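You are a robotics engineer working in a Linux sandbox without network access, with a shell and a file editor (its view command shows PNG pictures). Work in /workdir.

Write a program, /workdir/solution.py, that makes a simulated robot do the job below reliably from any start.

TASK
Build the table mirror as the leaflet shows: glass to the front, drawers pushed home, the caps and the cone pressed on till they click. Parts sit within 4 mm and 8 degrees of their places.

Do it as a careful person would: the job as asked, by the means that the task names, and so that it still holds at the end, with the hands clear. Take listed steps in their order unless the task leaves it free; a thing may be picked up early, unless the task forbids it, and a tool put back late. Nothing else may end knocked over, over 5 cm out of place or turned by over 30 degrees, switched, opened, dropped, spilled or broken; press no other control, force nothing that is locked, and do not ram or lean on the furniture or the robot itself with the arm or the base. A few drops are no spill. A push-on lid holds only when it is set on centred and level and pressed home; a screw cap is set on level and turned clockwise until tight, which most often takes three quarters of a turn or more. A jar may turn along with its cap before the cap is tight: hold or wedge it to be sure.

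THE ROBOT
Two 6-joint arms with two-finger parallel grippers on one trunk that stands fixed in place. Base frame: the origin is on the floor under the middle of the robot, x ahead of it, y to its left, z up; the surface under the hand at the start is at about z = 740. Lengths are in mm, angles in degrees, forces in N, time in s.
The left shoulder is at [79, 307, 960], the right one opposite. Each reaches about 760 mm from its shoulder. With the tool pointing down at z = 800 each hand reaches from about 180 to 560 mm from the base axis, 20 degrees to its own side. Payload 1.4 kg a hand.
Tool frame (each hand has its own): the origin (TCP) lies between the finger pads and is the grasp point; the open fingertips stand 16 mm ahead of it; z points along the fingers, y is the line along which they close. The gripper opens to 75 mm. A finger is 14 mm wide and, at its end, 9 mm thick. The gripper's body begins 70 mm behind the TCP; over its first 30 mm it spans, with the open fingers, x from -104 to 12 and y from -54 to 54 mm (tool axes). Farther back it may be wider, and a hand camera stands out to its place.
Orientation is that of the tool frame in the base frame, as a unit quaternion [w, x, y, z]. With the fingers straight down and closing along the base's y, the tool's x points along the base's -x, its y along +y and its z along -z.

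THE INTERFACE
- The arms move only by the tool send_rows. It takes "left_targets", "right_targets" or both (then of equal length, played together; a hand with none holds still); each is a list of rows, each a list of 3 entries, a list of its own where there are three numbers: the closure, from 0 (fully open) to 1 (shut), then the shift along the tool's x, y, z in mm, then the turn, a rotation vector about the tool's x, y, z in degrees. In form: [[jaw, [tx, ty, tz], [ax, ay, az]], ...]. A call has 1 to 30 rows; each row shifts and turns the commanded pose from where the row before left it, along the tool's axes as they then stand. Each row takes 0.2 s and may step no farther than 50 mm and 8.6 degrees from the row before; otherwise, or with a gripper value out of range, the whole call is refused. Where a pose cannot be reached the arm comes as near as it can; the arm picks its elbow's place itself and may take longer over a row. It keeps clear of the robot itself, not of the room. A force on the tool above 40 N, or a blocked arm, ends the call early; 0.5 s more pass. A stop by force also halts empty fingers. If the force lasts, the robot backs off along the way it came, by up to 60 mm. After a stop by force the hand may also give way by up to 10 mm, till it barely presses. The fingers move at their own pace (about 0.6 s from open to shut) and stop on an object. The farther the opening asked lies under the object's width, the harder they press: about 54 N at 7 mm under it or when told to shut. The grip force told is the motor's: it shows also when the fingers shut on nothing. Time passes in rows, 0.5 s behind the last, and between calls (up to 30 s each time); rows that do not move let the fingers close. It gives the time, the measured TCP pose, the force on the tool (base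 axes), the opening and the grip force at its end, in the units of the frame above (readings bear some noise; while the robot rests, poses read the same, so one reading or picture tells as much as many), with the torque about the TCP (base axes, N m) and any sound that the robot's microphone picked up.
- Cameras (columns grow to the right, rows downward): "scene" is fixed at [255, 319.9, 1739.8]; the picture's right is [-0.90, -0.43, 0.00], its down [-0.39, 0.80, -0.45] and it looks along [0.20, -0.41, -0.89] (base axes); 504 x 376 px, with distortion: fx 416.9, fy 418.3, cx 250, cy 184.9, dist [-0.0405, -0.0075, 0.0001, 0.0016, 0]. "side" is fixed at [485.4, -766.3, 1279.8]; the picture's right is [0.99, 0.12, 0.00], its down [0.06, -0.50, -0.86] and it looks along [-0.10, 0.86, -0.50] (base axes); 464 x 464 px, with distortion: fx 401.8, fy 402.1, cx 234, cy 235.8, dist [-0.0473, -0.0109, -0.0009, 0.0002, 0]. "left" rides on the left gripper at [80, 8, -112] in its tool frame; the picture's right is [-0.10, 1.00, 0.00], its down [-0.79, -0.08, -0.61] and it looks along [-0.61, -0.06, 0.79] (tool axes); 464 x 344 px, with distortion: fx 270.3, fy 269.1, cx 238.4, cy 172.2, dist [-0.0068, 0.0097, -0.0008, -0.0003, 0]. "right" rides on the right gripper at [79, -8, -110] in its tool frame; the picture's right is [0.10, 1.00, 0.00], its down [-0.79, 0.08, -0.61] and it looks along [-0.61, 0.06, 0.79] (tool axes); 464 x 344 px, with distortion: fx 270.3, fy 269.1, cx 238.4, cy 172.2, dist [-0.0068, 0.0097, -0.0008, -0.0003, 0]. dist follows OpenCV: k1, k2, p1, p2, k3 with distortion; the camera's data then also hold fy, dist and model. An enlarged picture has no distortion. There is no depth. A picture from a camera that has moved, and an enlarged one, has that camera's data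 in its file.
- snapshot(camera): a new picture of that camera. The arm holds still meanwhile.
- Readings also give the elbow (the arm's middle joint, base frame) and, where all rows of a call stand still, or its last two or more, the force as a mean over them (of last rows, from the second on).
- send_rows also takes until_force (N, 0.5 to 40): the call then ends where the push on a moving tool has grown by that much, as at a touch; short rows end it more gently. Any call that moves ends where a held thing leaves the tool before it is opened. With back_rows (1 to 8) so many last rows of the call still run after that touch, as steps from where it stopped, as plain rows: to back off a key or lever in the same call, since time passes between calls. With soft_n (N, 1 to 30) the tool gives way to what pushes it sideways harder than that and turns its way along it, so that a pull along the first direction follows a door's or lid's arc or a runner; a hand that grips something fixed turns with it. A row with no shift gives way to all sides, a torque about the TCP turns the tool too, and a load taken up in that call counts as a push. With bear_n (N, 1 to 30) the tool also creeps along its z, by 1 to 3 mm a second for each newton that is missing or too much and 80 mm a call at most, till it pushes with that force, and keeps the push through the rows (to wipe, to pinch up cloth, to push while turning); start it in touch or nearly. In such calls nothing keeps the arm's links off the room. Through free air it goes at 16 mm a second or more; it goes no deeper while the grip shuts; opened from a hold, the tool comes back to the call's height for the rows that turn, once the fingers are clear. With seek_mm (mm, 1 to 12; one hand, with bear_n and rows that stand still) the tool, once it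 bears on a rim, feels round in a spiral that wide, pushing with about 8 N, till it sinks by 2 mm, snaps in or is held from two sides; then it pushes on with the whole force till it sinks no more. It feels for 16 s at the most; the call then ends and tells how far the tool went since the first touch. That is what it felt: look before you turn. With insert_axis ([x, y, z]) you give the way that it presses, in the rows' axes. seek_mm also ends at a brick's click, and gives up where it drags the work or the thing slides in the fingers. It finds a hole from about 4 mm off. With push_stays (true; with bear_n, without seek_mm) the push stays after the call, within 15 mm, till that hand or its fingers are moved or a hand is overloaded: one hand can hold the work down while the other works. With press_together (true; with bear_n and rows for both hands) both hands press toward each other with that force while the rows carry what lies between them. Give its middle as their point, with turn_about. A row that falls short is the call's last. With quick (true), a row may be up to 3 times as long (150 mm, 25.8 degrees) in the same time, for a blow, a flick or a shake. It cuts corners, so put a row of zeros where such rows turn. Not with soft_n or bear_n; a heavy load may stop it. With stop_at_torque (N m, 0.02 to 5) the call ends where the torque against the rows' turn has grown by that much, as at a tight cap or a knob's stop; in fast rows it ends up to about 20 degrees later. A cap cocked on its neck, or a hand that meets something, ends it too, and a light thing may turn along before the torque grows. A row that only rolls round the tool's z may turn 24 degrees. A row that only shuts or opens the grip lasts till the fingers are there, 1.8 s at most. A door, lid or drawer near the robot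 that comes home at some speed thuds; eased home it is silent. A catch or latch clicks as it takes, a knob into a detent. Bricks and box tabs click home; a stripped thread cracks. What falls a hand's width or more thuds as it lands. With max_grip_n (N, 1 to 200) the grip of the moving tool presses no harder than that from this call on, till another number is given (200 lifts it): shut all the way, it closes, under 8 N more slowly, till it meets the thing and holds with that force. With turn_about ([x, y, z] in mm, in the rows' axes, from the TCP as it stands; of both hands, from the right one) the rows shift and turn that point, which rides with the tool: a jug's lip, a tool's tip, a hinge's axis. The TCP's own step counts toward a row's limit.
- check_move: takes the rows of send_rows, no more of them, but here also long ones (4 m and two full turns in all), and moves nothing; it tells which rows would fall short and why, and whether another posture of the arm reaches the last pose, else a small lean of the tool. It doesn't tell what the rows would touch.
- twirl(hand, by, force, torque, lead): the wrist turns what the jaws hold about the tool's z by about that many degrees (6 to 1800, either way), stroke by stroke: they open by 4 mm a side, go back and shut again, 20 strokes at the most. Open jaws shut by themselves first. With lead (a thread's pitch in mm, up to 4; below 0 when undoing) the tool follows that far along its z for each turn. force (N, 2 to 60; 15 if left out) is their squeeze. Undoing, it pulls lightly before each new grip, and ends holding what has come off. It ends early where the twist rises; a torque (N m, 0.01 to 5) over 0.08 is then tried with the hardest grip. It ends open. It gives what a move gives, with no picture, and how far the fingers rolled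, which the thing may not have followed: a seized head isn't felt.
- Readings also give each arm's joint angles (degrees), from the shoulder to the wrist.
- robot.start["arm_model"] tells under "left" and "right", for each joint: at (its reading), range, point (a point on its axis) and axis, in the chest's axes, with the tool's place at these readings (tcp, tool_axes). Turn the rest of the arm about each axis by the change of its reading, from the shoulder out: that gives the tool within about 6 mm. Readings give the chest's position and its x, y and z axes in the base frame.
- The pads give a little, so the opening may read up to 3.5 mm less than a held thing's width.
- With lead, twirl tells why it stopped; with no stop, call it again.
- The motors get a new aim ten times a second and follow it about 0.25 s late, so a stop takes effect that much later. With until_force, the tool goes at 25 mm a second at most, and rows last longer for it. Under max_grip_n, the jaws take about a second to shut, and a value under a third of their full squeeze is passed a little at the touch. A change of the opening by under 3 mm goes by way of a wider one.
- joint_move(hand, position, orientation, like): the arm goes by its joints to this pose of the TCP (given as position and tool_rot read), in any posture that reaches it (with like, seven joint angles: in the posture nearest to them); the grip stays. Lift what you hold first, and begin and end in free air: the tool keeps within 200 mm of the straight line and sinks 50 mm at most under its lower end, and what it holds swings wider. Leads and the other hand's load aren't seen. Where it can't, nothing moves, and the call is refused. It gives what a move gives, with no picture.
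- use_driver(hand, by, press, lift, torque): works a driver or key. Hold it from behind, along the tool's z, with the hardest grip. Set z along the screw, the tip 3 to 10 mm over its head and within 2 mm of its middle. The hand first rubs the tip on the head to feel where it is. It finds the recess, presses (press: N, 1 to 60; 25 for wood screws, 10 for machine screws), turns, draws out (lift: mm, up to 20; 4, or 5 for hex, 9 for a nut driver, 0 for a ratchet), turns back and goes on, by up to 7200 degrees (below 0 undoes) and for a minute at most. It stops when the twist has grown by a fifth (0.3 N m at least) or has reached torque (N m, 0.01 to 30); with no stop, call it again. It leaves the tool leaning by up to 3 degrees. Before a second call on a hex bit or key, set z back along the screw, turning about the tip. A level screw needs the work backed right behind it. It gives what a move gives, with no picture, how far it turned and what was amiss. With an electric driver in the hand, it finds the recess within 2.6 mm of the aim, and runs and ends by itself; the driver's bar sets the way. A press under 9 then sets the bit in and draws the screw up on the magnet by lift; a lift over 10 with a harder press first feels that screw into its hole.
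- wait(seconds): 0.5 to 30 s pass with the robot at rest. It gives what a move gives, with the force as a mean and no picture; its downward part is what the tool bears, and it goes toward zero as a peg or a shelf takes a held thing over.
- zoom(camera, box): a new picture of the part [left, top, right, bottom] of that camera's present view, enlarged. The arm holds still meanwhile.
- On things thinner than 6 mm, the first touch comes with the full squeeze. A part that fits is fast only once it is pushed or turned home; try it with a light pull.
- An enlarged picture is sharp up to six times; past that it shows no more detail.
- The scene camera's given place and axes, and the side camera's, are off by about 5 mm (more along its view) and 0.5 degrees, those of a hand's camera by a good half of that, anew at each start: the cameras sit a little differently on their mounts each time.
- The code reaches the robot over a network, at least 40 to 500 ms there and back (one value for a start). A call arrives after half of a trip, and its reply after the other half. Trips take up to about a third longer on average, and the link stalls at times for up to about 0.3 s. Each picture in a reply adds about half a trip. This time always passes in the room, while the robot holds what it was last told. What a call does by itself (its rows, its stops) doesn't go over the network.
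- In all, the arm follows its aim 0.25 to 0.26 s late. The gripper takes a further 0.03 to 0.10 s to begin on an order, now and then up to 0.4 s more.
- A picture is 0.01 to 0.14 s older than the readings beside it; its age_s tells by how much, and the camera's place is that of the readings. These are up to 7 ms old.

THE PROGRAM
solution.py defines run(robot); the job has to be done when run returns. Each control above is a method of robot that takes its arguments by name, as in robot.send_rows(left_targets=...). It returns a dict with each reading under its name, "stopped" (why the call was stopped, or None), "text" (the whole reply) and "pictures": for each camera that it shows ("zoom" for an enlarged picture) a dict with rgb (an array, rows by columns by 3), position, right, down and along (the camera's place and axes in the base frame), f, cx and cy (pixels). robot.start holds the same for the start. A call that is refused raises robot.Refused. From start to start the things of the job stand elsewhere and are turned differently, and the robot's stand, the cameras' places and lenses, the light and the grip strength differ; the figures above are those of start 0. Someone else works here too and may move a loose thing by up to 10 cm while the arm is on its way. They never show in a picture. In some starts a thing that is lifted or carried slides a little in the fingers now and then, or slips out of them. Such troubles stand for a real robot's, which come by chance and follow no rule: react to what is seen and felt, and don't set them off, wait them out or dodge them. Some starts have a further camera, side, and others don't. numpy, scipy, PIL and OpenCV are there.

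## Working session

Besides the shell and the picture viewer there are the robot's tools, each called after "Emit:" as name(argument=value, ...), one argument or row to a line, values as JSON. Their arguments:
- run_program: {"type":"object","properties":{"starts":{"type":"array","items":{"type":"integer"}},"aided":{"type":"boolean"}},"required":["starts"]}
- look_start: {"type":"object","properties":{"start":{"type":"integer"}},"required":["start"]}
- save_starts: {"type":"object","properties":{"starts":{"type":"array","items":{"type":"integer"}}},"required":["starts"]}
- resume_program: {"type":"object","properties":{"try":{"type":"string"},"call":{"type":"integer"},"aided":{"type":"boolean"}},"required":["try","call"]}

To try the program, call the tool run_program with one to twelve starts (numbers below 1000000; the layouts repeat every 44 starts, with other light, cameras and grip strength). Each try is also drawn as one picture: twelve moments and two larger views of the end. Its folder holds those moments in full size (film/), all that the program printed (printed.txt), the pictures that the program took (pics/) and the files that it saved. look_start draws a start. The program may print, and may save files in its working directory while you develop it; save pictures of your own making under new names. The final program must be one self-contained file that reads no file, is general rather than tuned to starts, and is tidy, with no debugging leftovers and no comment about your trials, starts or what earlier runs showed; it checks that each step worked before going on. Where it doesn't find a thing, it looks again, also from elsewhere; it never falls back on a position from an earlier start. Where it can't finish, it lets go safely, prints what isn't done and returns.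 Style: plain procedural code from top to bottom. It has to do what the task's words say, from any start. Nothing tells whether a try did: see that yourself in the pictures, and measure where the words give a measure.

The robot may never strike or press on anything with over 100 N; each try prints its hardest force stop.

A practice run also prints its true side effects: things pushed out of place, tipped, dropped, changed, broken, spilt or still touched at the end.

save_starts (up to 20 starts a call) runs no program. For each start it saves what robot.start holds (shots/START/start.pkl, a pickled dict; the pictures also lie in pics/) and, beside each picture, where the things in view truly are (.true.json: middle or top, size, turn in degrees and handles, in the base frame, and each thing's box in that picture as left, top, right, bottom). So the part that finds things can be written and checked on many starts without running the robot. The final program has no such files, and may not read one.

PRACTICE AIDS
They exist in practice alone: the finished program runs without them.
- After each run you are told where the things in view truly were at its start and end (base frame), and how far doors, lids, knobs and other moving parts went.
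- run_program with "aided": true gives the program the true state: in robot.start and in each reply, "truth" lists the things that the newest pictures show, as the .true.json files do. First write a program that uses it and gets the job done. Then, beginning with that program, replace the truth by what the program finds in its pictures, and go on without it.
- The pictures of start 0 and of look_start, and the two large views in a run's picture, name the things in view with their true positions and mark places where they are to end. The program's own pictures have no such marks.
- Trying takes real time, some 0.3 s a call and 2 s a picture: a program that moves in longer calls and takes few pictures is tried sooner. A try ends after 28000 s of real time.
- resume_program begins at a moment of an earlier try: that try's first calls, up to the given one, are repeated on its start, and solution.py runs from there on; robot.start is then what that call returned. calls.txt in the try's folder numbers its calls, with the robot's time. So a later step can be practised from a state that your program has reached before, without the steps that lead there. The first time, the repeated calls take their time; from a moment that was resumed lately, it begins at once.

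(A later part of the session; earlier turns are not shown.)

```bash
cd /workdir; ls; ls src tools; wc -l src/* solution.py; cat hook.py
```

```text
hook.py
pics
runs
shots
solution.py
src
start0
tools
v
src:
__pycache__
cell.py
debug.py
dev0.py
dev1.py
find.py
geo.py
head.txt
job.py
kin.py
move.py
parts.py
plan.py
see.py
shape.py

tools:
allplan.sh
brief.sh
build.py
dv.py
ed.py
endtruth.py
joints.py
lg.sh
log.sh
mont.py
old
r1.py
refit.py
replay.py
rest.py
seq.py
series.py
st.py
t_find.py
t_plan.py
t_top.py
tab.py
views.py
      0 src/__pycache__
    304 src/cell.py
    216 src/debug.py
     63 src/dev0.py
     33 src/dev1.py
    213 src/find.py
     75 src/geo.py
     10 src/head.txt
    615 src/job.py
     56 src/kin.py
    244 src/move.py
    138 src/parts.py
    336 src/plan.py
    340 src/see.py
    131 src/shape.py
   2665 solution.py
   5439 total
MOST_TROUBLES = 5wc: src/__pycache__: Is a directory
```

```bash
cd /workdir; cat src/head.txt src/geo.py src/kin.py src/shape.py src/parts.py
```

```text
"""Build the table mirror as the leaflet shows.

The fixed camera finds the parts by laying their shapes on its pictures. The hand cameras then tell where
the hands truly are, and guide each part into its seat.
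"""
import cv2
import numpy as np
from scipy.linalg import block_diag
from scipy.spatial import ConvexHull
from scipy.spatial.transform import Rotation
import numpy as np
import cv2
from scipy.spatial.transform import Rotation


# ---------------------------------------------------------------- rigid motions (mm, degrees)

def rot(vec):
    return cv2.Rodrigues(np.radians(np.asarray(vec, float)))[0]


def rotvec(R):
    return np.degrees(Rotation.from_matrix(R[:3, :3]).as_rotvec())


def pose(p=(0, 0, 0), turn=(0, 0, 0)):
    T = np.eye(4)
    T[:3, :3] = rot(turn)
    T[:3, 3] = p
    return T


def inv(T):
    out = np.eye(4)
    out[:3, :3] = T[:3, :3].T
    out[:3, 3] = -T[:3, :3].T @ T[:3, 3]
    return out


def apply(T, pts):
    return np.asarray(pts, float) @ T[:3, :3].T + T[:3, 3]


def shifted(T, d):
    out = T.copy()
    out[:3, 3] += d
    return out


def unit(v):
    v = np.asarray(v, float)
    return v / np.maximum(np.linalg.norm(v, axis=-1, keepdims=True), 1e-9)


def yaw_of(T):
    return np.degrees(np.arctan2(T[1, 0] - T[0, 1], T[0, 0] + T[1, 1]))


def tilt_of(T):
    return np.degrees(np.arccos(np.clip(T[2, 2], -1, 1)))


def wrap(a, period=360.0):
    return (a + period / 2) % period - period / 2


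def gap_between(A, B):
    """Distance and angle between two poses."""
    return np.linalg.norm(A[:3, 3] - B[:3, 3]), np.linalg.norm(rotvec(inv(A) @ B))


def alike(poses, T, turn, shift):
    """Which poses differ from T by less than about this turn (in radians) and shift."""
    return np.abs((poses - T)[..., :3, :] / (turn, turn, turn, shift)).max(axis=(-1, -2)) < 1


def blend(A, B, s):
    T = A @ pose(turn=s * rotvec(inv(A) @ B))
    T[:3, 3] = (1 - s) * A[:3, 3] + s * B[:3, 3]
    return T


def tool_down(p, heading=0.0, pitch=0.0, roll=0.0):
    """Tool pose whose camera faces along heading; pitch leans the fingers that way, roll sideways."""
    return pose(p, (0, 0, heading)) @ pose(turn=(roll, 0, 0)) @ pose(turn=(0, 180 - pitch, 0))
from geo import *


# ---------------------------------------------------------------- arm kinematics

SIDE, OTHER = {'left': 1.0, 'right': -1.0}, {'left': 'right', 'right': 'left'}
BASE_X, BASE_Y, BASE_Z, SHOULDER_OUT = 60.0, 300.0, 960.0, 20.0
UPPER_ARM, FOREARM, WRIST_LINK = 264.0, (245.0, 60.0), 74.0
WRIST_IN_TOOL = np.array([-44.0, 0.0, -166.3])
JOINT_LOW = np.array([-148.0, -88.0, 23.0, -88.0, 2.0, -118.0])
JOINT_HIGH = np.array([173.0, 118.0, 175.0, 88.0, 178.0, 118.0])
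TOOL_AT_REST = np.diag([-1.0, 1.0, -1.0])
PARKED = np.array([-35.0, -25.0, 120.0, 85.0, 90.0, 0.0])


def links(hand, q):
    """Frames of the six links, each at its joint, and then the tool's."""
    s = SIDE[hand]
    T1 = pose((BASE_X, s * BASE_Y, BASE_Z), (0, 0, -s * q[0]))
    T2 = T1 @ pose((SHOULDER_OUT, 0, 0), (0, q[1], 0))
    T3 = T2 @ pose((0, 0, UPPER_ARM), (0, q[2] - 90, 0))
    T4 = T3 @ pose((FOREARM[0], 0, FOREARM[1]), (0, q[3] - 90, 0))
    T5 = T4 @ pose((0, 0, -WRIST_LINK), (s * (q[4] - 90), 0, 0))
    T6 = T5 @ pose(turn=(0, 0, s * q[5]))
    return [T1, T2, T3, T4, T5, T6, T6 @ pose(turn=(0, 180, 0)) @ pose(-WRIST_IN_TOOL)]


def forward(hand, q):
    return links(hand, q)[-1]


def inverse(hand, T):
    """Joint angles for a tool pose, or for an array of them; out of reach, the elbow's is past its limit."""
    s = SIDE[hand]
    x, y, z = np.moveaxis(T[..., :3, :3] @ WRIST_IN_TOOL + T[..., :3, 3] - (BASE_X, s * BASE_Y, BASE_Z), -1, 0)
    az = np.arctan2(y, x)
    M = T[..., :3, :3] @ TOOL_AT_REST
    ahead = np.cos(az) * M[..., 0, 2] + np.sin(az) * M[..., 1, 2]
    aside = np.cos(az)[..., None] * M[..., 1, :] - np.sin(az)[..., None] * M[..., 0, :]
    pitch = np.arctan2(ahead, M[..., 2, 2])
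    lean = -np.arcsin(np.clip(aside[..., 2], -1, 1))
    spin = np.arctan2(aside[..., 0], aside[..., 1])
    r = np.hypot(x, y) + WRIST_LINK * np.sin(pitch) - SHOULDER_OUT
    h = z + WRIST_LINK * np.cos(pitch)
    fore = np.hypot(*FOREARM)
    c = (r * r + h * h - UPPER_ARM ** 2 - fore ** 2) / (2 * UPPER_ARM * fore)
    bend = np.arccos(np.clip(c, -1, 1)) - 2 * np.maximum(c - 1, 0)
    q2 = np.arctan2(r, h) - np.arctan2(fore * np.sin(bend), UPPER_ARM + fore * np.cos(bend))
    q3 = bend + np.arctan2(FOREARM[1], FOREARM[0])
    q4 = wrap(pitch - q2 - q3 + np.pi, 2 * np.pi)
    return np.degrees(np.stack([-s * az, q2, q3, q4, np.pi / 2 + s * lean, s * spin], axis=-1))


def margin_of(q):
    """Degrees from the nearest joint limit."""
    return np.minimum(q - JOINT_LOW, JOINT_HIGH - q).min(axis=-1)
from geo import *
from scipy.spatial import ConvexHull


# ---------------------------------------------------------------- shapes made of convex solids

def box(xs, ys, zs):
    return np.stack(np.meshgrid(xs, ys, zs, indexing='ij'), axis=-1).reshape(-1, 3).astype(float)


def circle(r, z, at=(0, 0), n=24):
    a = np.arange(n) * 2 * np.pi / n
    r = r * 2 / (1 + np.cos(np.pi / n))
    return np.c_[at[0] + r * np.cos(a), at[1] + r * np.sin(a), np.full(n, float(z))]


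def turned(profile, at=(0, 0), n=24):
    return np.vstack([circle(r, z, at, n) for r, z in profile])


def along_y(pts, height=0.0):
    """Lay a shape that was turned about z along y."""
    return np.c_[pts[:, 0], pts[:, 2], pts[:, 1] + height]


def quad(xs, ys, zs):
    return box(xs, ys, zs)[[0, 1, 3, 2]]


def hull_of(pts):
    """Faces (as planes), edges (ends and both face normals) and triangles of a convex solid."""
    hull = ConvexHull(pts)
    edges = []
    for i, tri in enumerate(hull.simplices):
        for k, j in enumerate(hull.neighbors[i]):
            if j > i and hull.equations[i, :3] @ hull.equations[j, :3] < 0.99999:
                a, b = np.delete(tri, k)
                edges.append((pts[a], pts[b], hull.equations[i, :3], hull.equations[j, :3]))
    return np.unique(hull.equations.round(6), axis=0), edges, hull


def depth_in(shape, pts):
    """Distance of points from each solid of a shape, below 0 inside (a lower bound outside)."""
    planes = shape['planes']
    return np.maximum.reduceat(pts @ planes[:, :3].T + planes[:, 3], shape['first'], axis=1)


def make_shape(solids, lines=(), step=1.5, skin_step=5.0):
    """A shape from (points, colour) solids and lines or loops, given as (points, normal), on their faces."""
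    hulls = [hull_of(np.asarray(p, float)) for p, _ in solids]
    shape = {'planes': np.vstack([h[0] for h in hulls]),
             'first': np.cumsum([0] + [len(h[0]) for h in hulls[:-1]]),
             'solids': [p for p, _ in solids], 'corners': np.vstack([p for p, _ in solids]), 'feet': 0.0}
    colours = shape['colours'] = np.array([c for _, c in solids])
    edges = [e + (k,) for k, h in enumerate(hulls) for e in h[1]]
    for pts, normal in lines:
        normals = np.broadcast_to(normal, pts.shape)
        edges += [(a, b, n, n, -1) for a, b, n in zip(pts, np.roll(pts, -1, axis=0), normals)][len(pts) == 2:]
    rows = []
    for a, b, n1, n2, owner in edges:
        length = np.linalg.norm(b - a)
        n = max(1, round(length / step))
        rows += [np.r_[a + (b - a) * (i + 0.5) / n, (b - a) / length, n1, n2, owner, length / n] for i in range(n)]
    rows = np.array(rows)
    probes = np.vstack([shape['corners'], rows[rows[:, 12] >= 0, :3]])
    shape['probes'] = probes[np.unique(np.round(probes / 5), axis=0, return_index=True)[1]]
    p, n1, n2, owner = rows[:, :3], rows[:, 6:9], rows[:, 9:12], rows[:, 12].astype(int)
    sharp = (np.sum(n1 * n2, axis=1) < 0.8) | (owner < 0)
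    alike = colours[owner][:, None] == colours[None, :]
    covered = [((depth_in(shape, p + 0.2 * d) < 0) & alike).any(axis=1) for d in (n1 - n2, n2 - n1, n1 + n2)]
    seam = sharp & (owner >= 0) & (covered[0] | covered[1]) & ~covered[2]
    shape.update(edge=p[~seam], way=rows[~seam, 3:6], n1=n1[~seam], n2=n2[~seam], sharp=sharp[~seam],
                 length=rows[~seam, 13])
    rng = np.random.default_rng(0)
    skin = []
    for (pts, colour), (_, _, hull) in zip(solids, hulls):
        tri = np.asarray(pts, float)[hull.simplices]
        area = np.linalg.norm(np.cross(tri[:, 1] - tri[:, 0], tri[:, 2] - tri[:, 0]), axis=1) / 2
        n = int(area.sum() / skin_step ** 2) + 1
        pick = np.searchsorted(np.cumsum(area), (np.arange(n) + 0.5) / n * area.sum())
        mix = rng.dirichlet((1, 1, 1), n)
        skin.append((np.einsum('nk,nkd->nd', mix, tri[pick]), hull.equations[pick, :3], np.full(n, colour)))
    p, normal, colour = (np.concatenate(x) for x in zip(*skin))
    outside = depth_in(shape, p + 0.2 * normal).min(axis=1) > 0
    shape.update(skin=p[outside], skin_normal=normal[outside], skin_colour=colour[outside])
    shape['middle'] = (shape['corners'].min(axis=0) + shape['corners'].max(axis=0)) / 2
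    shape['half'] = np.ptp(shape['corners'], axis=0) / 2
    shape['radius'] = np.linalg.norm(shape['corners'] - shape['middle'], axis=1).max()
    return shape


def middle_of(shape, T):
    return apply(T, shape['middle'])


def moved(M, things):
    return [(shape, M @ T) for shape, T in things]


def hidden_by(shape, T, eye, pts, grow):
    """Which points the shape at pose T, grown by some mm, hides from the eye."""
    back = inv(T)
    eye = apply(back, eye)
    rays = apply(back, pts) - eye
    to_middle = shape['middle'] - eye
    reach = np.clip(rays @ to_middle / np.sum(rays * rays, axis=1), 0, 1)
    near = np.linalg.norm(rays * reach[:, None] - to_middle, axis=1) < shape['radius'] + abs(grow)
    out = np.zeros(len(pts), bool)
    if near.any():
        planes = shape['planes']
        slope = rays[near] @ planes[:, :3].T
        slope[np.abs(slope) < 1e-9] = 1e-9
        t = (grow - planes[:, :3] @ eye - planes[:, 3]) / slope
        enter = np.maximum.reduceat(np.where(slope < 0, t, 0), shape['first'], axis=1)
        leave = np.minimum.reduceat(np.where(slope > 0, t, 1), shape['first'], axis=1)
        out[near] = (np.maximum(enter, 0) < np.minimum(leave, 1)).any(axis=1)
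    return out


def distance_to(shape, T, pts, far=40.0):
    """Least distance of the points from the shape at pose T, up to far."""
    local = apply(inv(T), pts)
    local = local[(np.abs(local - shape['middle']) < shape['half'] + far).all(axis=1)]
    return min(far, depth_in(shape, local).min()) if len(local) else far


def distance_between(a, b, far=40.0):
    """Distance between two (shape, pose) things, up to far; below 0 where they overlap."""
    if np.linalg.norm(middle_of(*a) - middle_of(*b)) > a[0]['radius'] + b[0]['radius'] + far:
        return far
    return min(distance_to(*one, apply(other[1], other[0]['probes']), far) for one, other in ((a, b), (b, a)))
from shape import *


# ---------------------------------------------------------------- the parts and the gripper
# Each part's origin is the middle of its foot (a drawer's: of its front's foot; the mirror's: its centre),
# with x to the right and y to the back as seen from its front.

TABLE_Z, FELT_Z = 740.0, 748.0
UP, FRONT = np.array([0, 0, 1.0]), np.array([0, -1.0, 0])
CHEST_TOP, BAY_FLOOR, BAY_PITCH, BAY_SUNK = 52.3, 12.1, 64.0, 4.0
SOCKETS, RING, PEG = [(-74.1, 26.5), (74.1, 26.5)], (-40.1, -18.8), (50.1, -21.7)
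POST_HEIGHT, FORK_DEPTH, TAB_HALF, CAP_DEPTH, DRAWER_LENGTH = 107.0, 32.0, 10.4, 9.0, 90.0
DRAWERS = {'green drawer': -BAY_PITCH, 'pink drawer': 0.0, 'purple drawer': BAY_PITCH}


def square(at, half, zs):
    return box((at[0] - half, at[0] + half), (at[1] - half, at[1] + half), zs)


def chest_shape():
    solids = [(box((-98, 98), (-50, 50), (9, CHEST_TOP)), 'white'),
              (turned([(3.8, CHEST_TOP), (3.8, CHEST_TOP + 7.2)], PEG, 12), 'white')]
    solids += [(square(at, 11.2, (CHEST_TOP, 74.2)), 'gold') for at in SOCKETS]
    lines = [(quad((x - 30.15, x + 30.15), (-50,), (11.9, 49.6)), FRONT) for x in DRAWERS.values()]
    lines += [(square(at, 8.5, (74.2,))[[0, 1, 3, 2]], UP) for at in SOCKETS]
    outward = circle(1, 0, n=32)
    for radius, facing in ((25.2, outward), (22.9, -outward)):
        lines += [(circle(radius, CHEST_TOP + 4, RING, 32), UP), (circle(radius, CHEST_TOP, RING, 32), facing)]
    return dict(make_shape(solids, lines), feet=9.0)


def drawer_shape(colour):
    tray = np.vstack([box((-28.9, 28.9), (3, 87), (0, 31.2)), box((-28, 28), (DRAWER_LENGTH,), (2.5, 31.2))])
    return make_shape([(box((-29, 29), (0, 3), (0, 34)), colour), (tray, colour),
                       (along_y(turned([(6.5, -13), (6.5, -6.7)], n=16), 17), 'gold'),
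                       (along_y(turned([(3.4, -6.7), (3.4, 0)], n=12), 17), 'gold')],
                      [(quad((-26, 26), (3.3, DRAWER_LENGTH - 3), (31.2,)), UP), (box((-29, 29), (0,), (3,)), FRONT)],
                      skin_step=4)


def post_shape():
    fork = POST_HEIGHT - FORK_DEPTH
    tines = [np.vstack([box((-6.9, 6.9), (s * 3.1, s * 6.9), (fork, POST_HEIGHT - 3)),
                        box((-6.9, 6.9), (s * 5.7, s * 6.9), (POST_HEIGHT,))]) for s in (-1, 1)]
    return make_shape([(p, 'gold') for p in [square((0, 0), 6.9, (0, fork))] + tines], step=1.0, skin_step=3)


def mirror_shape():
    tabs = [(box((s * 55, s * 80.5), (-2.35, 2.35), (-TAB_HALF, TAB_HALF)), 'rose') for s in (-1, 1)]
    shape = make_shape([(along_y(turned([(56.6, -4.9), (56.6, 4.9)], n=48)), 'rose')] + tabs,
                       [(along_y(circle(51.1, -4.9, n=48)), FRONT)], skin_step=3)
    glass = (shape['skin'][:, 1] < -4.8) & (np.hypot(shape['skin'][:, 0], shape['skin'][:, 2]) < 52)
    shape['skin_colour'][glass] = ''
    return shape


def stand_shape():
    solids = [(box((-83.7, 83.7), (-62, 62), (0, 3.5)), 'white')]
    for s in (-1, 1):
        xs = (s * 74.2 - 7.8, s * 74.2 + 7.8)
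        solids += [(square((s * 40, -45), 13, (3.5, 21.6)), 'wood'), (box(xs, (32.2, 57.8), (3.5, 52)), 'wood'),
                   (box(xs, (32.2, 40.9), (52, 66)), 'wood'), (box(xs, (49.1, 57.8), (52, 66)), 'wood')]
    return make_shape(solids, [(square((s * 40, -45), 9, (21.6,))[[0, 1, 3, 2]], UP) for s in (-1, 1)])


def finger_shape(side):
    """A finger whose pad lies in y = 0; only its outline is trusted."""
    rings = [box((a, b), (0, side * y), (z,)) for z, a, b, y in (
        (14.6, -2.5, 5, 2.8), (12, -6.9, 7, 2.8), (-4, -19.5, 7.7, 4.4), (-24, -31.4, 8.6, 9.6), (-48, -48, 10, 18.9),
        (-68, -66, 11, 21))]
    heel = box((-102, 11), (0, side * 21), (-68, -52))
    shape = make_shape([(np.vstack(pair), 'black') for pair in zip(rings, rings[1:])] + [(heel, '')], step=1.0)
    near_tip = shape['edge'][:, 2] > -44
    shape.update({key: shape[key][near_tip] for key in ('edge', 'way', 'n1', 'n2', 'length')})
    shape['sharp'] = np.zeros(near_tip.sum(), bool)
    return shape


def finger_hull(side):
    """The space that a finger keeps for itself: it touches things as if its hollow back were filled."""
    return make_shape([(np.vstack([box((-8, 7), (0, side * 8), (15,)), box((-100, 11), (0, side * 21), (-68, -57))]), '')],
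                      step=4, skin_step=30)


def all_shapes():
    shapes = {name: drawer_shape(name.split()[0]) for name in DRAWERS}
    shapes.update(
        chest=chest_shape(), post=post_shape(), mirror=mirror_shape(), stand=stand_shape(),
        board=make_shape([(box((-296.8, 296.8), (-146.8, 146.8), (-0.1, 0)), 'felt')], step=3, skin_step=15),
        cap=make_shape([(turned([(13.2, 0), (13.4, 12), (11.4, 17.5), (8.3, 20.2), (2, 22)]), 'white')], step=1, skin_step=2),
        cone=make_shape([(turned([(11.9, 0), (11.95, 8.8), (2.2, 49.2)]), 'yellow')], step=1, skin_step=2),
        dish=make_shape([(turned([(22.05, 0.1), (22.05, 15.8)], n=32), 'blue')], [(circle(19, 15.8, n=32), UP)], 1, 3),
        palm=make_shape([(box((-104, 9), (-54, 54), (-100, -68)), ''), (square((-44, 0), 30, (-205, -100)), '')],
                        step=5, skin_step=30),
        bracket=make_shape([(box((-14, 85), (-14, 14), (-132, -120)), '')], step=5, skin_step=30),
        camera=make_shape([(square((0, 0), 13, (-26, 0)), '')], step=5),
        fingers=(finger_shape(1), finger_shape(-1)), hulls=(finger_hull(1), finger_hull(-1)),
        trunk=make_shape([(box((-150, 160), (-430, 430), (800, 860)), '')]
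                         + [(turned([(48, 860), (48, 1010)], (60, y), 12), '') for y in (-300, 300)], step=200, skin_step=500))
    return shapes


SHAPES = all_shapes()


ROUND = ('dish', 'cone', 'cap')
SEATS = {'cone': [pose(PEG + (CHEST_TOP,))], 'dish': [pose(RING + (CHEST_TOP,))],
         'post': [pose(at + (CHEST_TOP,)) for at in SOCKETS],
         'mirror': [pose((0, SOCKETS[0][1], CHEST_TOP + POST_HEIGHT - FORK_DEPTH + TAB_HALF))],
         'cap': [pose(at + (CHEST_TOP + POST_HEIGHT - CAP_DEPTH,)) for at in SOCKETS],
         **{name: [pose((x, BAY_SUNK - 50, BAY_FLOOR))] for name, x in DRAWERS.items()}}
STAND_SEATS = {'mirror': [pose((0, 45, 64), (0, 0, yaw)) for yaw in (0, 180)], 'post': [pose((x, -45, 3.5)) for x in (-40, 40)]}
TOPS = {'chest': CHEST_TOP, 'stand': 3.5}     # what a part may fall on
# colour, width and height of the patch that gives a thing away
PATCHES = {'chest': ('white', 100, 45), 'stand': ('white', 110, 4), 'drawer': (None, 60, 18), 'dish': ('blue', 40, 9),
           'cone': ('yellow', 22, 18), 'cap': ('white', 24, 13), 'post': ('gold', 50, 10), 'mirror': ('rose', 120, 10)}
# the turns from upright in which a part may lie after a fall
FALLEN = {'drawer': [(0, 90, 0), (0, -90, 0), (180, 0, 0), (-90, 0, 0)], 'dish': [(90, 0, 0)], 'cone': [(103.5, 0, 0)],
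          'cap': [(90, 0, 0), (180, 0, 0)], 'post': [(90, 0, 0), (0, 90, 0)], 'mirror': [(90, 0, 0), (-90, 0, 0)]}


def kind_of(name):
    return name.rstrip(' 12').split()[-1]


def shape_of(name):
    return SHAPES[name.rstrip(' 12')]


def seats_of(name):
    """Where on the chest a part belongs."""
    return SEATS[name.rstrip(' 12')]


def gripper_at(T, gap, fingers='fingers'):
    """The two fingers and the palm as (shape, pose)."""
    return [(SHAPES[fingers][0], T @ pose((0, gap / 2, 0))), (SHAPES[fingers][1], T @ pose((0, -gap / 2, 0))),
            (SHAPES['palm'], T)]
```

```bash
cd /workdir; cat src/see.py
```

```text
from shape import *
from scipy.linalg import block_diag


# ---------------------------------------------------------------- pictures and outline matching

def make_view(pic):
    """A picture without distortion, as a view."""
    rgb = np.ascontiguousarray(pic['rgb'])
    K = np.array([[pic['f'], 0, pic['cx']], [0, pic.get('fy', pic['f']), pic['cy']], [0, 0, 1.0]])
    if pic.get('dist') is not None:
        maps = cv2.initUndistortRectifyMap(K, np.array(pic['dist'], float), None, K, rgb.shape[1::-1], cv2.CV_32F)
        rgb = cv2.remap(rgb, *maps, cv2.INTER_LINEAR, borderMode=cv2.BORDER_REPLICATE)
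    u, _, vt = np.linalg.svd(np.c_[pic['right'], pic['down'], pic['along']])
    told = shifted(np.eye(4), pic['position'])
    told[:3, :3] = u @ vt
    return view_of(rgb, K, told)


def view_of(rgb, K, told):
    """A picture with its camera and its gradients."""
    tone = cv2.GaussianBlur(np.log(rgb.astype(np.float32) + 25), (0, 0), 0.8)
    tone = 2.0 * tone - tone.mean(axis=2, keepdims=True)
    gx, gy = (cv2.Sobel(tone, cv2.CV_32F, *d, scale=1 / 8) for d in ((1, 0), (0, 1)))
    floor = max(0.006, 2.5 * float(np.median(np.sqrt((gx * gx + gy * gy).mean(axis=2)))))
    return {'rgb': rgb, 'K': K, 'told': told, 'cam': told, 'gx': gx, 'gy': gy, 'floor': floor,
            'size': np.array(rgb.shape[1::-1])}


def project(view, pts):
    c = apply(inv(view['cam']), pts)
    depth = np.maximum(c[..., 2], 1.0)
    return c[..., :2] / depth[..., None] * np.diag(view['K'])[:2] + view['K'][:2, 2], depth


def at_height(view, uv, z):
    """Where the rays through the pixels meet a level plane."""
    rays = np.c_[(uv - view['K'][:2, 2]) / np.diag(view['K'])[:2], np.ones(len(uv))] @ view['cam'][:3, :3].T
    eye = view['cam'][:3, 3]
    return eye + rays * ((z - eye[2]) / np.minimum(rays[:, 2], -0.05))[:, None]


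def in_picture(view, uv, border=3):
    return ((uv >= border) & (uv <= view['size'] - 1 - border)).all(axis=-1)


def unhidden(view, pts, own, others):
    eye = view['cam'][:3, 3]
    keep = np.arange(len(pts))
    for (shape, T), grow in [(o, -0.25) for o in own] + [(o[:2], o[2]) for o in others]:
        keep = keep[~hidden_by(shape, T, eye, pts[keep], grow)]
    return keep


def outline(view, things, others=(), spacing=4.0, border=3):
    """Points on the edges of (shape, pose) things that the view shows: place, direction, weight, thing."""
    parts = []
    for k, (shape, T) in enumerate(things):
        sight = unit(apply(inv(T), view['cam'][:3, 3]) - shape['edge'])
        a, b = np.sum(sight * shape['n1'], axis=1), np.sum(sight * shape['n2'], axis=1)
        rim = a * b < 0
        i = np.flatnonzero(rim | (shape['sharp'] & (np.minimum(a, b) > 0.1)))
        pts, way = apply(T, shape['edge'][i]), shape['way'][i] @ T[:3, :3].T
        uv, depth = project(view, pts)
        span = np.linalg.norm(project(view, pts + way)[0] - uv, axis=1) * shape['length'][i]
        span[~in_picture(view, uv, border) | (depth < 20)] = 0
        chosen = np.diff(np.cumsum(np.minimum(span / spacing, 1)) // 1, prepend=0) > 0
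        weight = np.where(rim[i], 1.0, 0.5) * np.clip(span / spacing, 1, 3)
        parts.append(np.c_[pts, way, weight, np.full(len(i), k)][chosen])
    rows = np.vstack(parts)
    rows = rows[unhidden(view, rows[:, :3], things, others)]
    return rows[:, :3], rows[:, 3:6], rows[:, 6], rows[:, 7].astype(int)


def edge_normals(view, pts, way):
    uv = project(view, pts)[0]
    t = unit(project(view, pts + 0.1 * way)[0] - uv)
    return uv, np.c_[-t[:, 1], t[:, 0]]


def edge_strength(view, gx, gy, nx, ny):
    """How clearly there is an edge across the normal, and the raw gradient."""
    across = np.sqrt(np.mean((gx * nx + gy * ny) ** 2, axis=-1))
    along = np.sqrt(np.mean((gy * nx - gx * ny) ** 2, axis=-1))
    g = np.maximum(across - 1.5 * along, 0)
    return g / (g + 2 * view['floor']), across


def edges_near(view, uv, normal, reach):
    """Offsets (px) and strengths of the edges met along each normal."""
    steps = np.arange(-reach - 1, reach + 2, dtype=np.float32)
    side = np.c_[normal[:, 1], -normal[:, 0]]
    gx = gy = 0
    for s in (-1.5, 0, 1.5):
        at = ((uv + s * side)[:, None] + steps[None, :, None] * normal[:, None]).astype(np.float32)
        gx = gx + cv2.remap(view['gx'], at, None, cv2.INTER_LINEAR) / 3
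        gy = gy + cv2.remap(view['gy'], at, None, cv2.INTER_LINEAR) / 3
    strength, g = edge_strength(view, gx, gy, normal[:, 0, None, None], normal[:, 1, None, None])
    a, b, c = g[:, :-2], g[:, 1:-1], g[:, 2:]
    peak = (b > a) & (b >= c) & (strength[:, 1:-1] > 0.2)
    offset = steps[1:-1] + np.where(peak, 0.5 * (a - c) / np.minimum(a - 2 * b + c, -1e-9), 0)
    return offset, np.where(peak, strength[:, 1:-1], 0)


def best_edges(offset, strength, expected, sigma):
    like = strength ** 2 * np.exp(-0.5 * ((offset - expected[:, None]) / sigma[:, None]) ** 2)
    i, j = np.arange(len(like)), like.argmax(axis=1)
    return offset[i, j], strength[i, j], like[i, j]


def pixel_slopes(view, pts, normal, pivot):
    """Pixels along the normals for each mm of shift and each degree of turn about the pivot."""
    R = view['cam'][:3, :3]
    c = (pts - view['cam'][:3, 3]) @ R
    n = normal * np.diag(view['K'])[:2]
    d = (np.c_[n, -np.sum(n * c[:, :2], axis=1) / c[:, 2]] / c[:, 2:]) @ R.T
    return np.c_[d, np.radians(np.cross(pts - pivot, d))]


def motion(x, pivot):
    return pose(pivot + x[:3], x[3:]) @ pose(-pivot)


def as_vector(M, pivot):
    return np.r_[apply(M, pivot) - pivot, rotvec(M)]


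def adjust(views, bodies, slacks, others, pivot, cov, start=None, blur=(3, 2, 1.4, 1.1)):
    """Lay the edges of bodies, each a list of (shape, pose) things, on those in the views of one camera.

    The bodies share one motion about the pivot (covariance cov: the camera's error), and each has one of
    its own about its middle (covariances slacks); start holds first guesses of these motions.
    Gives the motions and their covariances, and each thing's amount of edges in view and matched share.
    """
    prior = block_diag(*[np.linalg.inv(c) for c in [cov] + list(slacks)])
    pivots = np.array([pivot] + [middle_of(*body[0]) for body in bodies])
    body_of = np.repeat(np.arange(len(bodies)), [len(body) for body in bodies]) + 1
    moves = list(start or [np.eye(4)] * len(pivots))
    info, share, amount = prior, np.zeros(len(body_of)), np.zeros(len(body_of))
    for sigma in blur:
        now = [thing for body, M in zip(bodies, moves[1:]) for thing in moved(moves[0] @ M, body)]
        centres = np.array([apply(M, p) for M, p in zip(moves, pivots)])
        rows = []
        for view in views:
            pts, way, weight, owner = outline(view, now, others)
            if len(pts):
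                uv, normal = edge_normals(view, pts, way)
                J = np.zeros((len(pts), len(pivots), 6))
                J[:, 0] = pixel_slopes(view, pts, normal, centres[0])
                J[np.arange(len(pts)), body_of[owner]] = pixel_slopes(
                    view, pts, normal, apply(moves[0], centres[body_of[owner]]))
                noise = np.hypot(0.9, 0.25 * view['K'][0, 0] / project(view, pts)[1])
                rows.append((J.reshape(len(pts), -1), weight, owner, noise)
                            + edges_near(view, uv, normal, int(3 * sigma * noise.max()) + 3))
        if not rows:
            break
        widest = max(row[4].shape[1] for row in rows)
        rows = [row[:4] + tuple(np.pad(a, ((0, 0), (0, widest - a.shape[1]))) for a in row[4:]) for row in rows]
        J, weight, owner, noise, offset, strength = (np.concatenate(x) for x in zip(*rows))
        x0 = np.concatenate([as_vector(M, p) for M, p in zip(moves, pivots)])
        x = np.zeros(len(x0))
        for _ in range(4):
            found, clear, like = best_edges(offset, strength, J @ x, sigma * noise)
            w = 0.25 * weight * like / noise ** 2
            info = prior + J.T @ (w[:, None] * J)
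            x = np.linalg.solve(info, J.T @ (w * found) - prior @ x0)
        moves = [motion(d, p) @ M for d, p, M in zip(x.reshape(-1, 6), centres, moves)]
        fits = np.minimum(clear / 0.5, 1) * np.exp(-0.5 * ((found - J @ x) / (1.3 * noise)) ** 2)
        amount = np.bincount(owner, weight, len(body_of))
        share = np.bincount(owner, weight * fits, len(body_of)) / np.maximum(amount, 1e-6)
    full = np.linalg.inv(info)
    return {'moves': moves, 'covs': [full[i:i + 6, i:i + 6] for i in range(0, len(full), 6)],
            'share': share, 'amount': amount}


def spread(*sigmas):
    return np.diag(np.square(np.array(sigmas, float)))


def cov_about(cov, T, point):
    """A covariance of motions in the frame T, as one in base axes about the point."""
    J = block_diag(T[:3, :3], T[:3, :3])
    J[:3, 3:] = np.radians(np.cross(T[:3, :3].T, point - T[:3, 3])).T
    return J @ cov @ J.T


EXACT = spread(*[0.001] * 6)


# ---------------------------------------------------------------- coarse search by edges and colours

# log(red / green), log(blue / green) and their spreads
COLOURS = {'white': (0.03, -0.05, 0.05, 0.06), 'felt': (-0.11, -0.16, 0.06, 0.07), 'gold': (0.21, -0.52, 0.12, 0.2),
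           'yellow': (0.16, -0.72, 0.11, 0.2), 'blue': (-0.52, 0.28, 0.22, 0.14), 'green': (-0.5, -0.18, 0.16, 0.11),
           'pink': (0.52, 0.14, 0.2, 0.13), 'purple': (0.19, 0.46, 0.12, 0.22), 'rose': (0.3, 0.05, 0.12, 0.08),
           'wood': (0.18, -0.28, 0.08, 0.1), 'black': (0.0, 0.0, 0.12, 0.16)}
DIRECTIONS = 8
LAYER = {name: DIRECTIONS + i for i, name in enumerate(COLOURS)}


def chroma(rgb):
    """log(red / green), log(blue / green) and the light; in the dark the cameras overstate the first two."""
    tone = np.log(cv2.GaussianBlur(rgb.astype(np.float32), (0, 0), 0.7) + 4)
    light = tone.max(axis=2)
    boost = 1 + 0.45 * np.clip(4.3 - light, 0, 1.3)
    return (tone[..., 0] - tone[..., 1]) / boost, (tone[..., 2] - tone[..., 1]) / boost, light


def colour_map(view, name):
    if 'chroma' not in view:
        view['chroma'] = chroma(view['rgb'])
    a, b, light = view['chroma']
    a0, b0, sa, sb = COLOURS[name]
    cast = view.get('cast', (0, 0))
    like = np.exp(-0.5 * (((a - a0 - cast[0]) / sa) ** 2 + ((b - b0 - cast[1]) / sb) ** 2) ** 2 / 3)
    if name == 'black':
        return np.maximum(like * np.clip((4.6 - light) / 0.4, 0, 1), light < 3.3).astype(np.float32)
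    dark = (4.1 if name == 'white' else 3.5) - 0.6 * view.get('shaded', False)
    glare = 0.0 if name == 'felt' else 0.5 * (view['rgb'].min(axis=2) > 232)
    return np.maximum(like * np.clip((light - dark) / 0.4, 0, 1), glare).astype(np.float32)


def score_layers(view, soft, masked):
    """Edge strength by direction and likeness to each colour, softened; a rim and the mask say nothing."""
    if 'layers' not in view:
        xx, xy, yy = ((a * b).mean(axis=2) for a, b in ((view['gx'],) * 2, (view['gx'], view['gy']), (view['gy'],) * 2))
        edges = []
        for a in np.arange(DIRECTIONS) * np.pi / DIRECTIONS:
            c, s = float(np.cos(a)), float(np.sin(a))
            across = np.maximum(xx * c * c + 2 * xy * c * s + yy * s * s, 0)
            g = np.maximum(np.sqrt(across) - 1.5 * np.sqrt(np.maximum(xx + yy - across, 0)), 0)
            edges.append(g * g / (g * g + 4 * view['floor'] ** 2))
        view['layers'] = {0: edges + [colour_map(view, name) for name in COLOURS]}
    if (soft, masked) not in view['layers']:
        disc = cv2.getStructuringElement(cv2.MORPH_ELLIPSE, (2 * int(soft * 0.7) + 1,) * 2)
        layers = [cv2.GaussianBlur(cv2.dilate(m, disc) if i < DIRECTIONS else m, (0, 0), 0.6 * soft)
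                  for i, m in enumerate(view['layers'][0])]
        layers = np.pad(np.array(layers, np.float32), ((0, 0), (1, 1), (1, 1)), constant_values=0.3)
        if masked and 'mask' in view:
            layers[:, 1:-1, 1:-1][:, view['mask']] = 0.3
        view['layers'][soft, masked] = layers
    return view['layers'][soft, masked]


def skin_points(view, things, others, count, border=2):
    """Up to count points on each thing's visible skin, with their colours' layers and their things."""
    rows = []
    for k, (shape, T) in enumerate(things):
        sight = unit(apply(inv(T), view['cam'][:3, 3]) - shape['skin'])
        pts = apply(T, shape['skin'])
        uv, depth = project(view, pts)
        facing = np.sum(sight * shape['skin_normal'], axis=1) > 0.2
        i = np.flatnonzero(facing & in_picture(view, uv, border) & (depth > 20))
        i = i[np.isin(shape['skin_colour'][i], list(LAYER))]
        for colour in np.unique(shape['skin_colour'][i]):
            j = i[shape['skin_colour'][i] == colour]
            j = j[::int(np.sqrt(len(i) * len(j)) / count) + 1]
            rows.append(np.c_[pts[j], np.full(len(j), LAYER[colour]), np.full(len(j), k)])
    rows = np.vstack(rows + [np.zeros((0, 5))])
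    rows = rows[unhidden(view, rows[:, :3], things, others)]
    return rows[:, :3], rows[:, 3].astype(int), rows[:, 4].astype(int)


def search(view, things, others, pivot, cov, tries=3000, masked=True, keep=3):
    """The best few (score, motion) for the things, drawn at random with covariance cov.

    They are then improved step by step; with keep 0 the best draw is given as it is.
    """
    rng = np.random.default_rng(1)
    root = np.linalg.cholesky(cov)
    pts, way, weight, _ = outline(view, things, others, 6.0, -30)
    skin, colour, _ = skin_points(view, things, others, 60, -30)
    if len(pts) < 6:
        return []
    thin, lean = slice(None, None, len(pts) // 260 + 1), slice(None, None, len(skin) // 140 + 1)
    pts, way, weight, skin, colour = pts[thin], way[thin], weight[thin], skin[lean], colour[lean]
    normal = edge_normals(view, pts, way)[1]
    layer = np.r_[np.round(np.arctan2(normal[:, 1], normal[:, 0]) / np.pi * DIRECTIONS).astype(int) % DIRECTIONS, colour]
    slopes = pixel_slopes(view, pts, normal, pivot) @ root
    sight = slopes.T @ slopes / len(pts)
    weight = np.r_[0.6 * weight / weight.sum(), np.full(len(skin), 0.4 / max(len(skin), 1))].astype(np.float32)
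    pts = (np.vstack([pts, skin]) - pivot).astype(np.float32)
    back, (width, height), K = inv(view['cam']), view['size'], view['K'].astype(np.float32)

    def scores(z, soft):
        layers = score_layers(view, soft, masked)
        x = z @ root.T
        R = (back[:3, :3] @ Rotation.from_rotvec(np.radians(x[:, 3:])).as_matrix()).astype(np.float32)
        c = R @ pts.T + apply(back, pivot + x[:, :3]).astype(np.float32)[:, :, None]
        depth = np.maximum(c[:, 2], 1)
        u = np.clip(c[:, 0] / depth * K[0, 0] + K[0, 2] + 1.5, 0, width + 1).astype(np.int32)
        v = np.clip(c[:, 1] / depth * K[1, 1] + K[1, 2] + 1.5, 0, height + 1).astype(np.int32)
        return layers[layer, v, u] @ weight - 0.003 * np.sum(z * z, axis=1)

    scatter = np.sqrt(np.trace(sight))
    soft = 6.0 if scatter > 16 else 3.0 if scatter > 5 else 1.5
    z = np.vstack([np.zeros((1, 6)), 1.2 * rng.standard_normal((tries, 6))])
    first = scores(z, soft)
    if not keep:
        return [(first.max(), motion(root @ z[first.argmax()], pivot))]
    z = z[np.argsort(-first)[:max(3, tries // 150)]]
    while soft >= 1.5:
        step = np.linalg.cholesky(np.linalg.inv(4 * np.eye(6) + sight / (0.6 * soft) ** 2))
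        for shrink in (1.0, 1.0, 0.6, 0.35):
            trial = z[:, None] + shrink * rng.standard_normal((len(z), 30, 6)) @ step.T
            trial[:, 0] = z
            s = scores(trial.reshape(-1, 6), soft).reshape(len(z), -1)
            z, best = trial[np.arange(len(z)), s.argmax(axis=1)], s.max(axis=1)
        order = np.argsort(-best)[:max(3, len(z) * 2 // 3)]
        z, best, soft = z[order], best[order], soft / 2
    chosen = []
    for i in range(len(z)):
        if all((z[i] - z[j]) @ sight @ (z[i] - z[j]) > 4 for j in chosen):
            chosen.append(i)
    return [(best[i], motion(root @ z[i], pivot)) for i in chosen[:keep]]


def colour_share(view, things, others):
    """How much of the things' visible skin has the colours that it should have."""
    pts, layer, _ = skin_points(view, things, others, 150)
    if len(pts) < 5:
        return 0.0
    u, v = np.round(project(view, pts)[0]).astype(int).T
    like = score_layers(view, 1.5, False)[layer, v + 1, u + 1]
    return float(np.average(like, weights=np.bincount(layer)[layer] ** -0.7))


def locate(views, body, others, cov, tries=1500, masked=True):
    """Search for a body round its supposed pose, first in the last view: its motion and how well it fits."""
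    pivot = middle_of(*body[0])
    best = {'move': np.eye(4), 'cov': cov, 'share': 0.0, 'amount': 0.0, 'colour': 0.0, 'score': 0.0}
    for _, M in search(views[-1], body, others, pivot, cov, tries, masked):
        fit = adjust(views, [body], [cov], others, pivot, EXACT, [np.eye(4), M], (2, 1.4, 1.1))
        colour = colour_share(views[-1], moved(fit['moves'][1], body), others)
        share = fit['share'] @ fit['amount'] / max(fit['amount'].sum(), 1)
        score = share * (0.3 + 0.7 * colour)
        if score > best['score']:
            best = {'move': fit['moves'][1], 'cov': fit['covs'][1], 'share': share, 'amount': fit['amount'].sum(),
                    'colour': colour, 'score': score}
    return best
```

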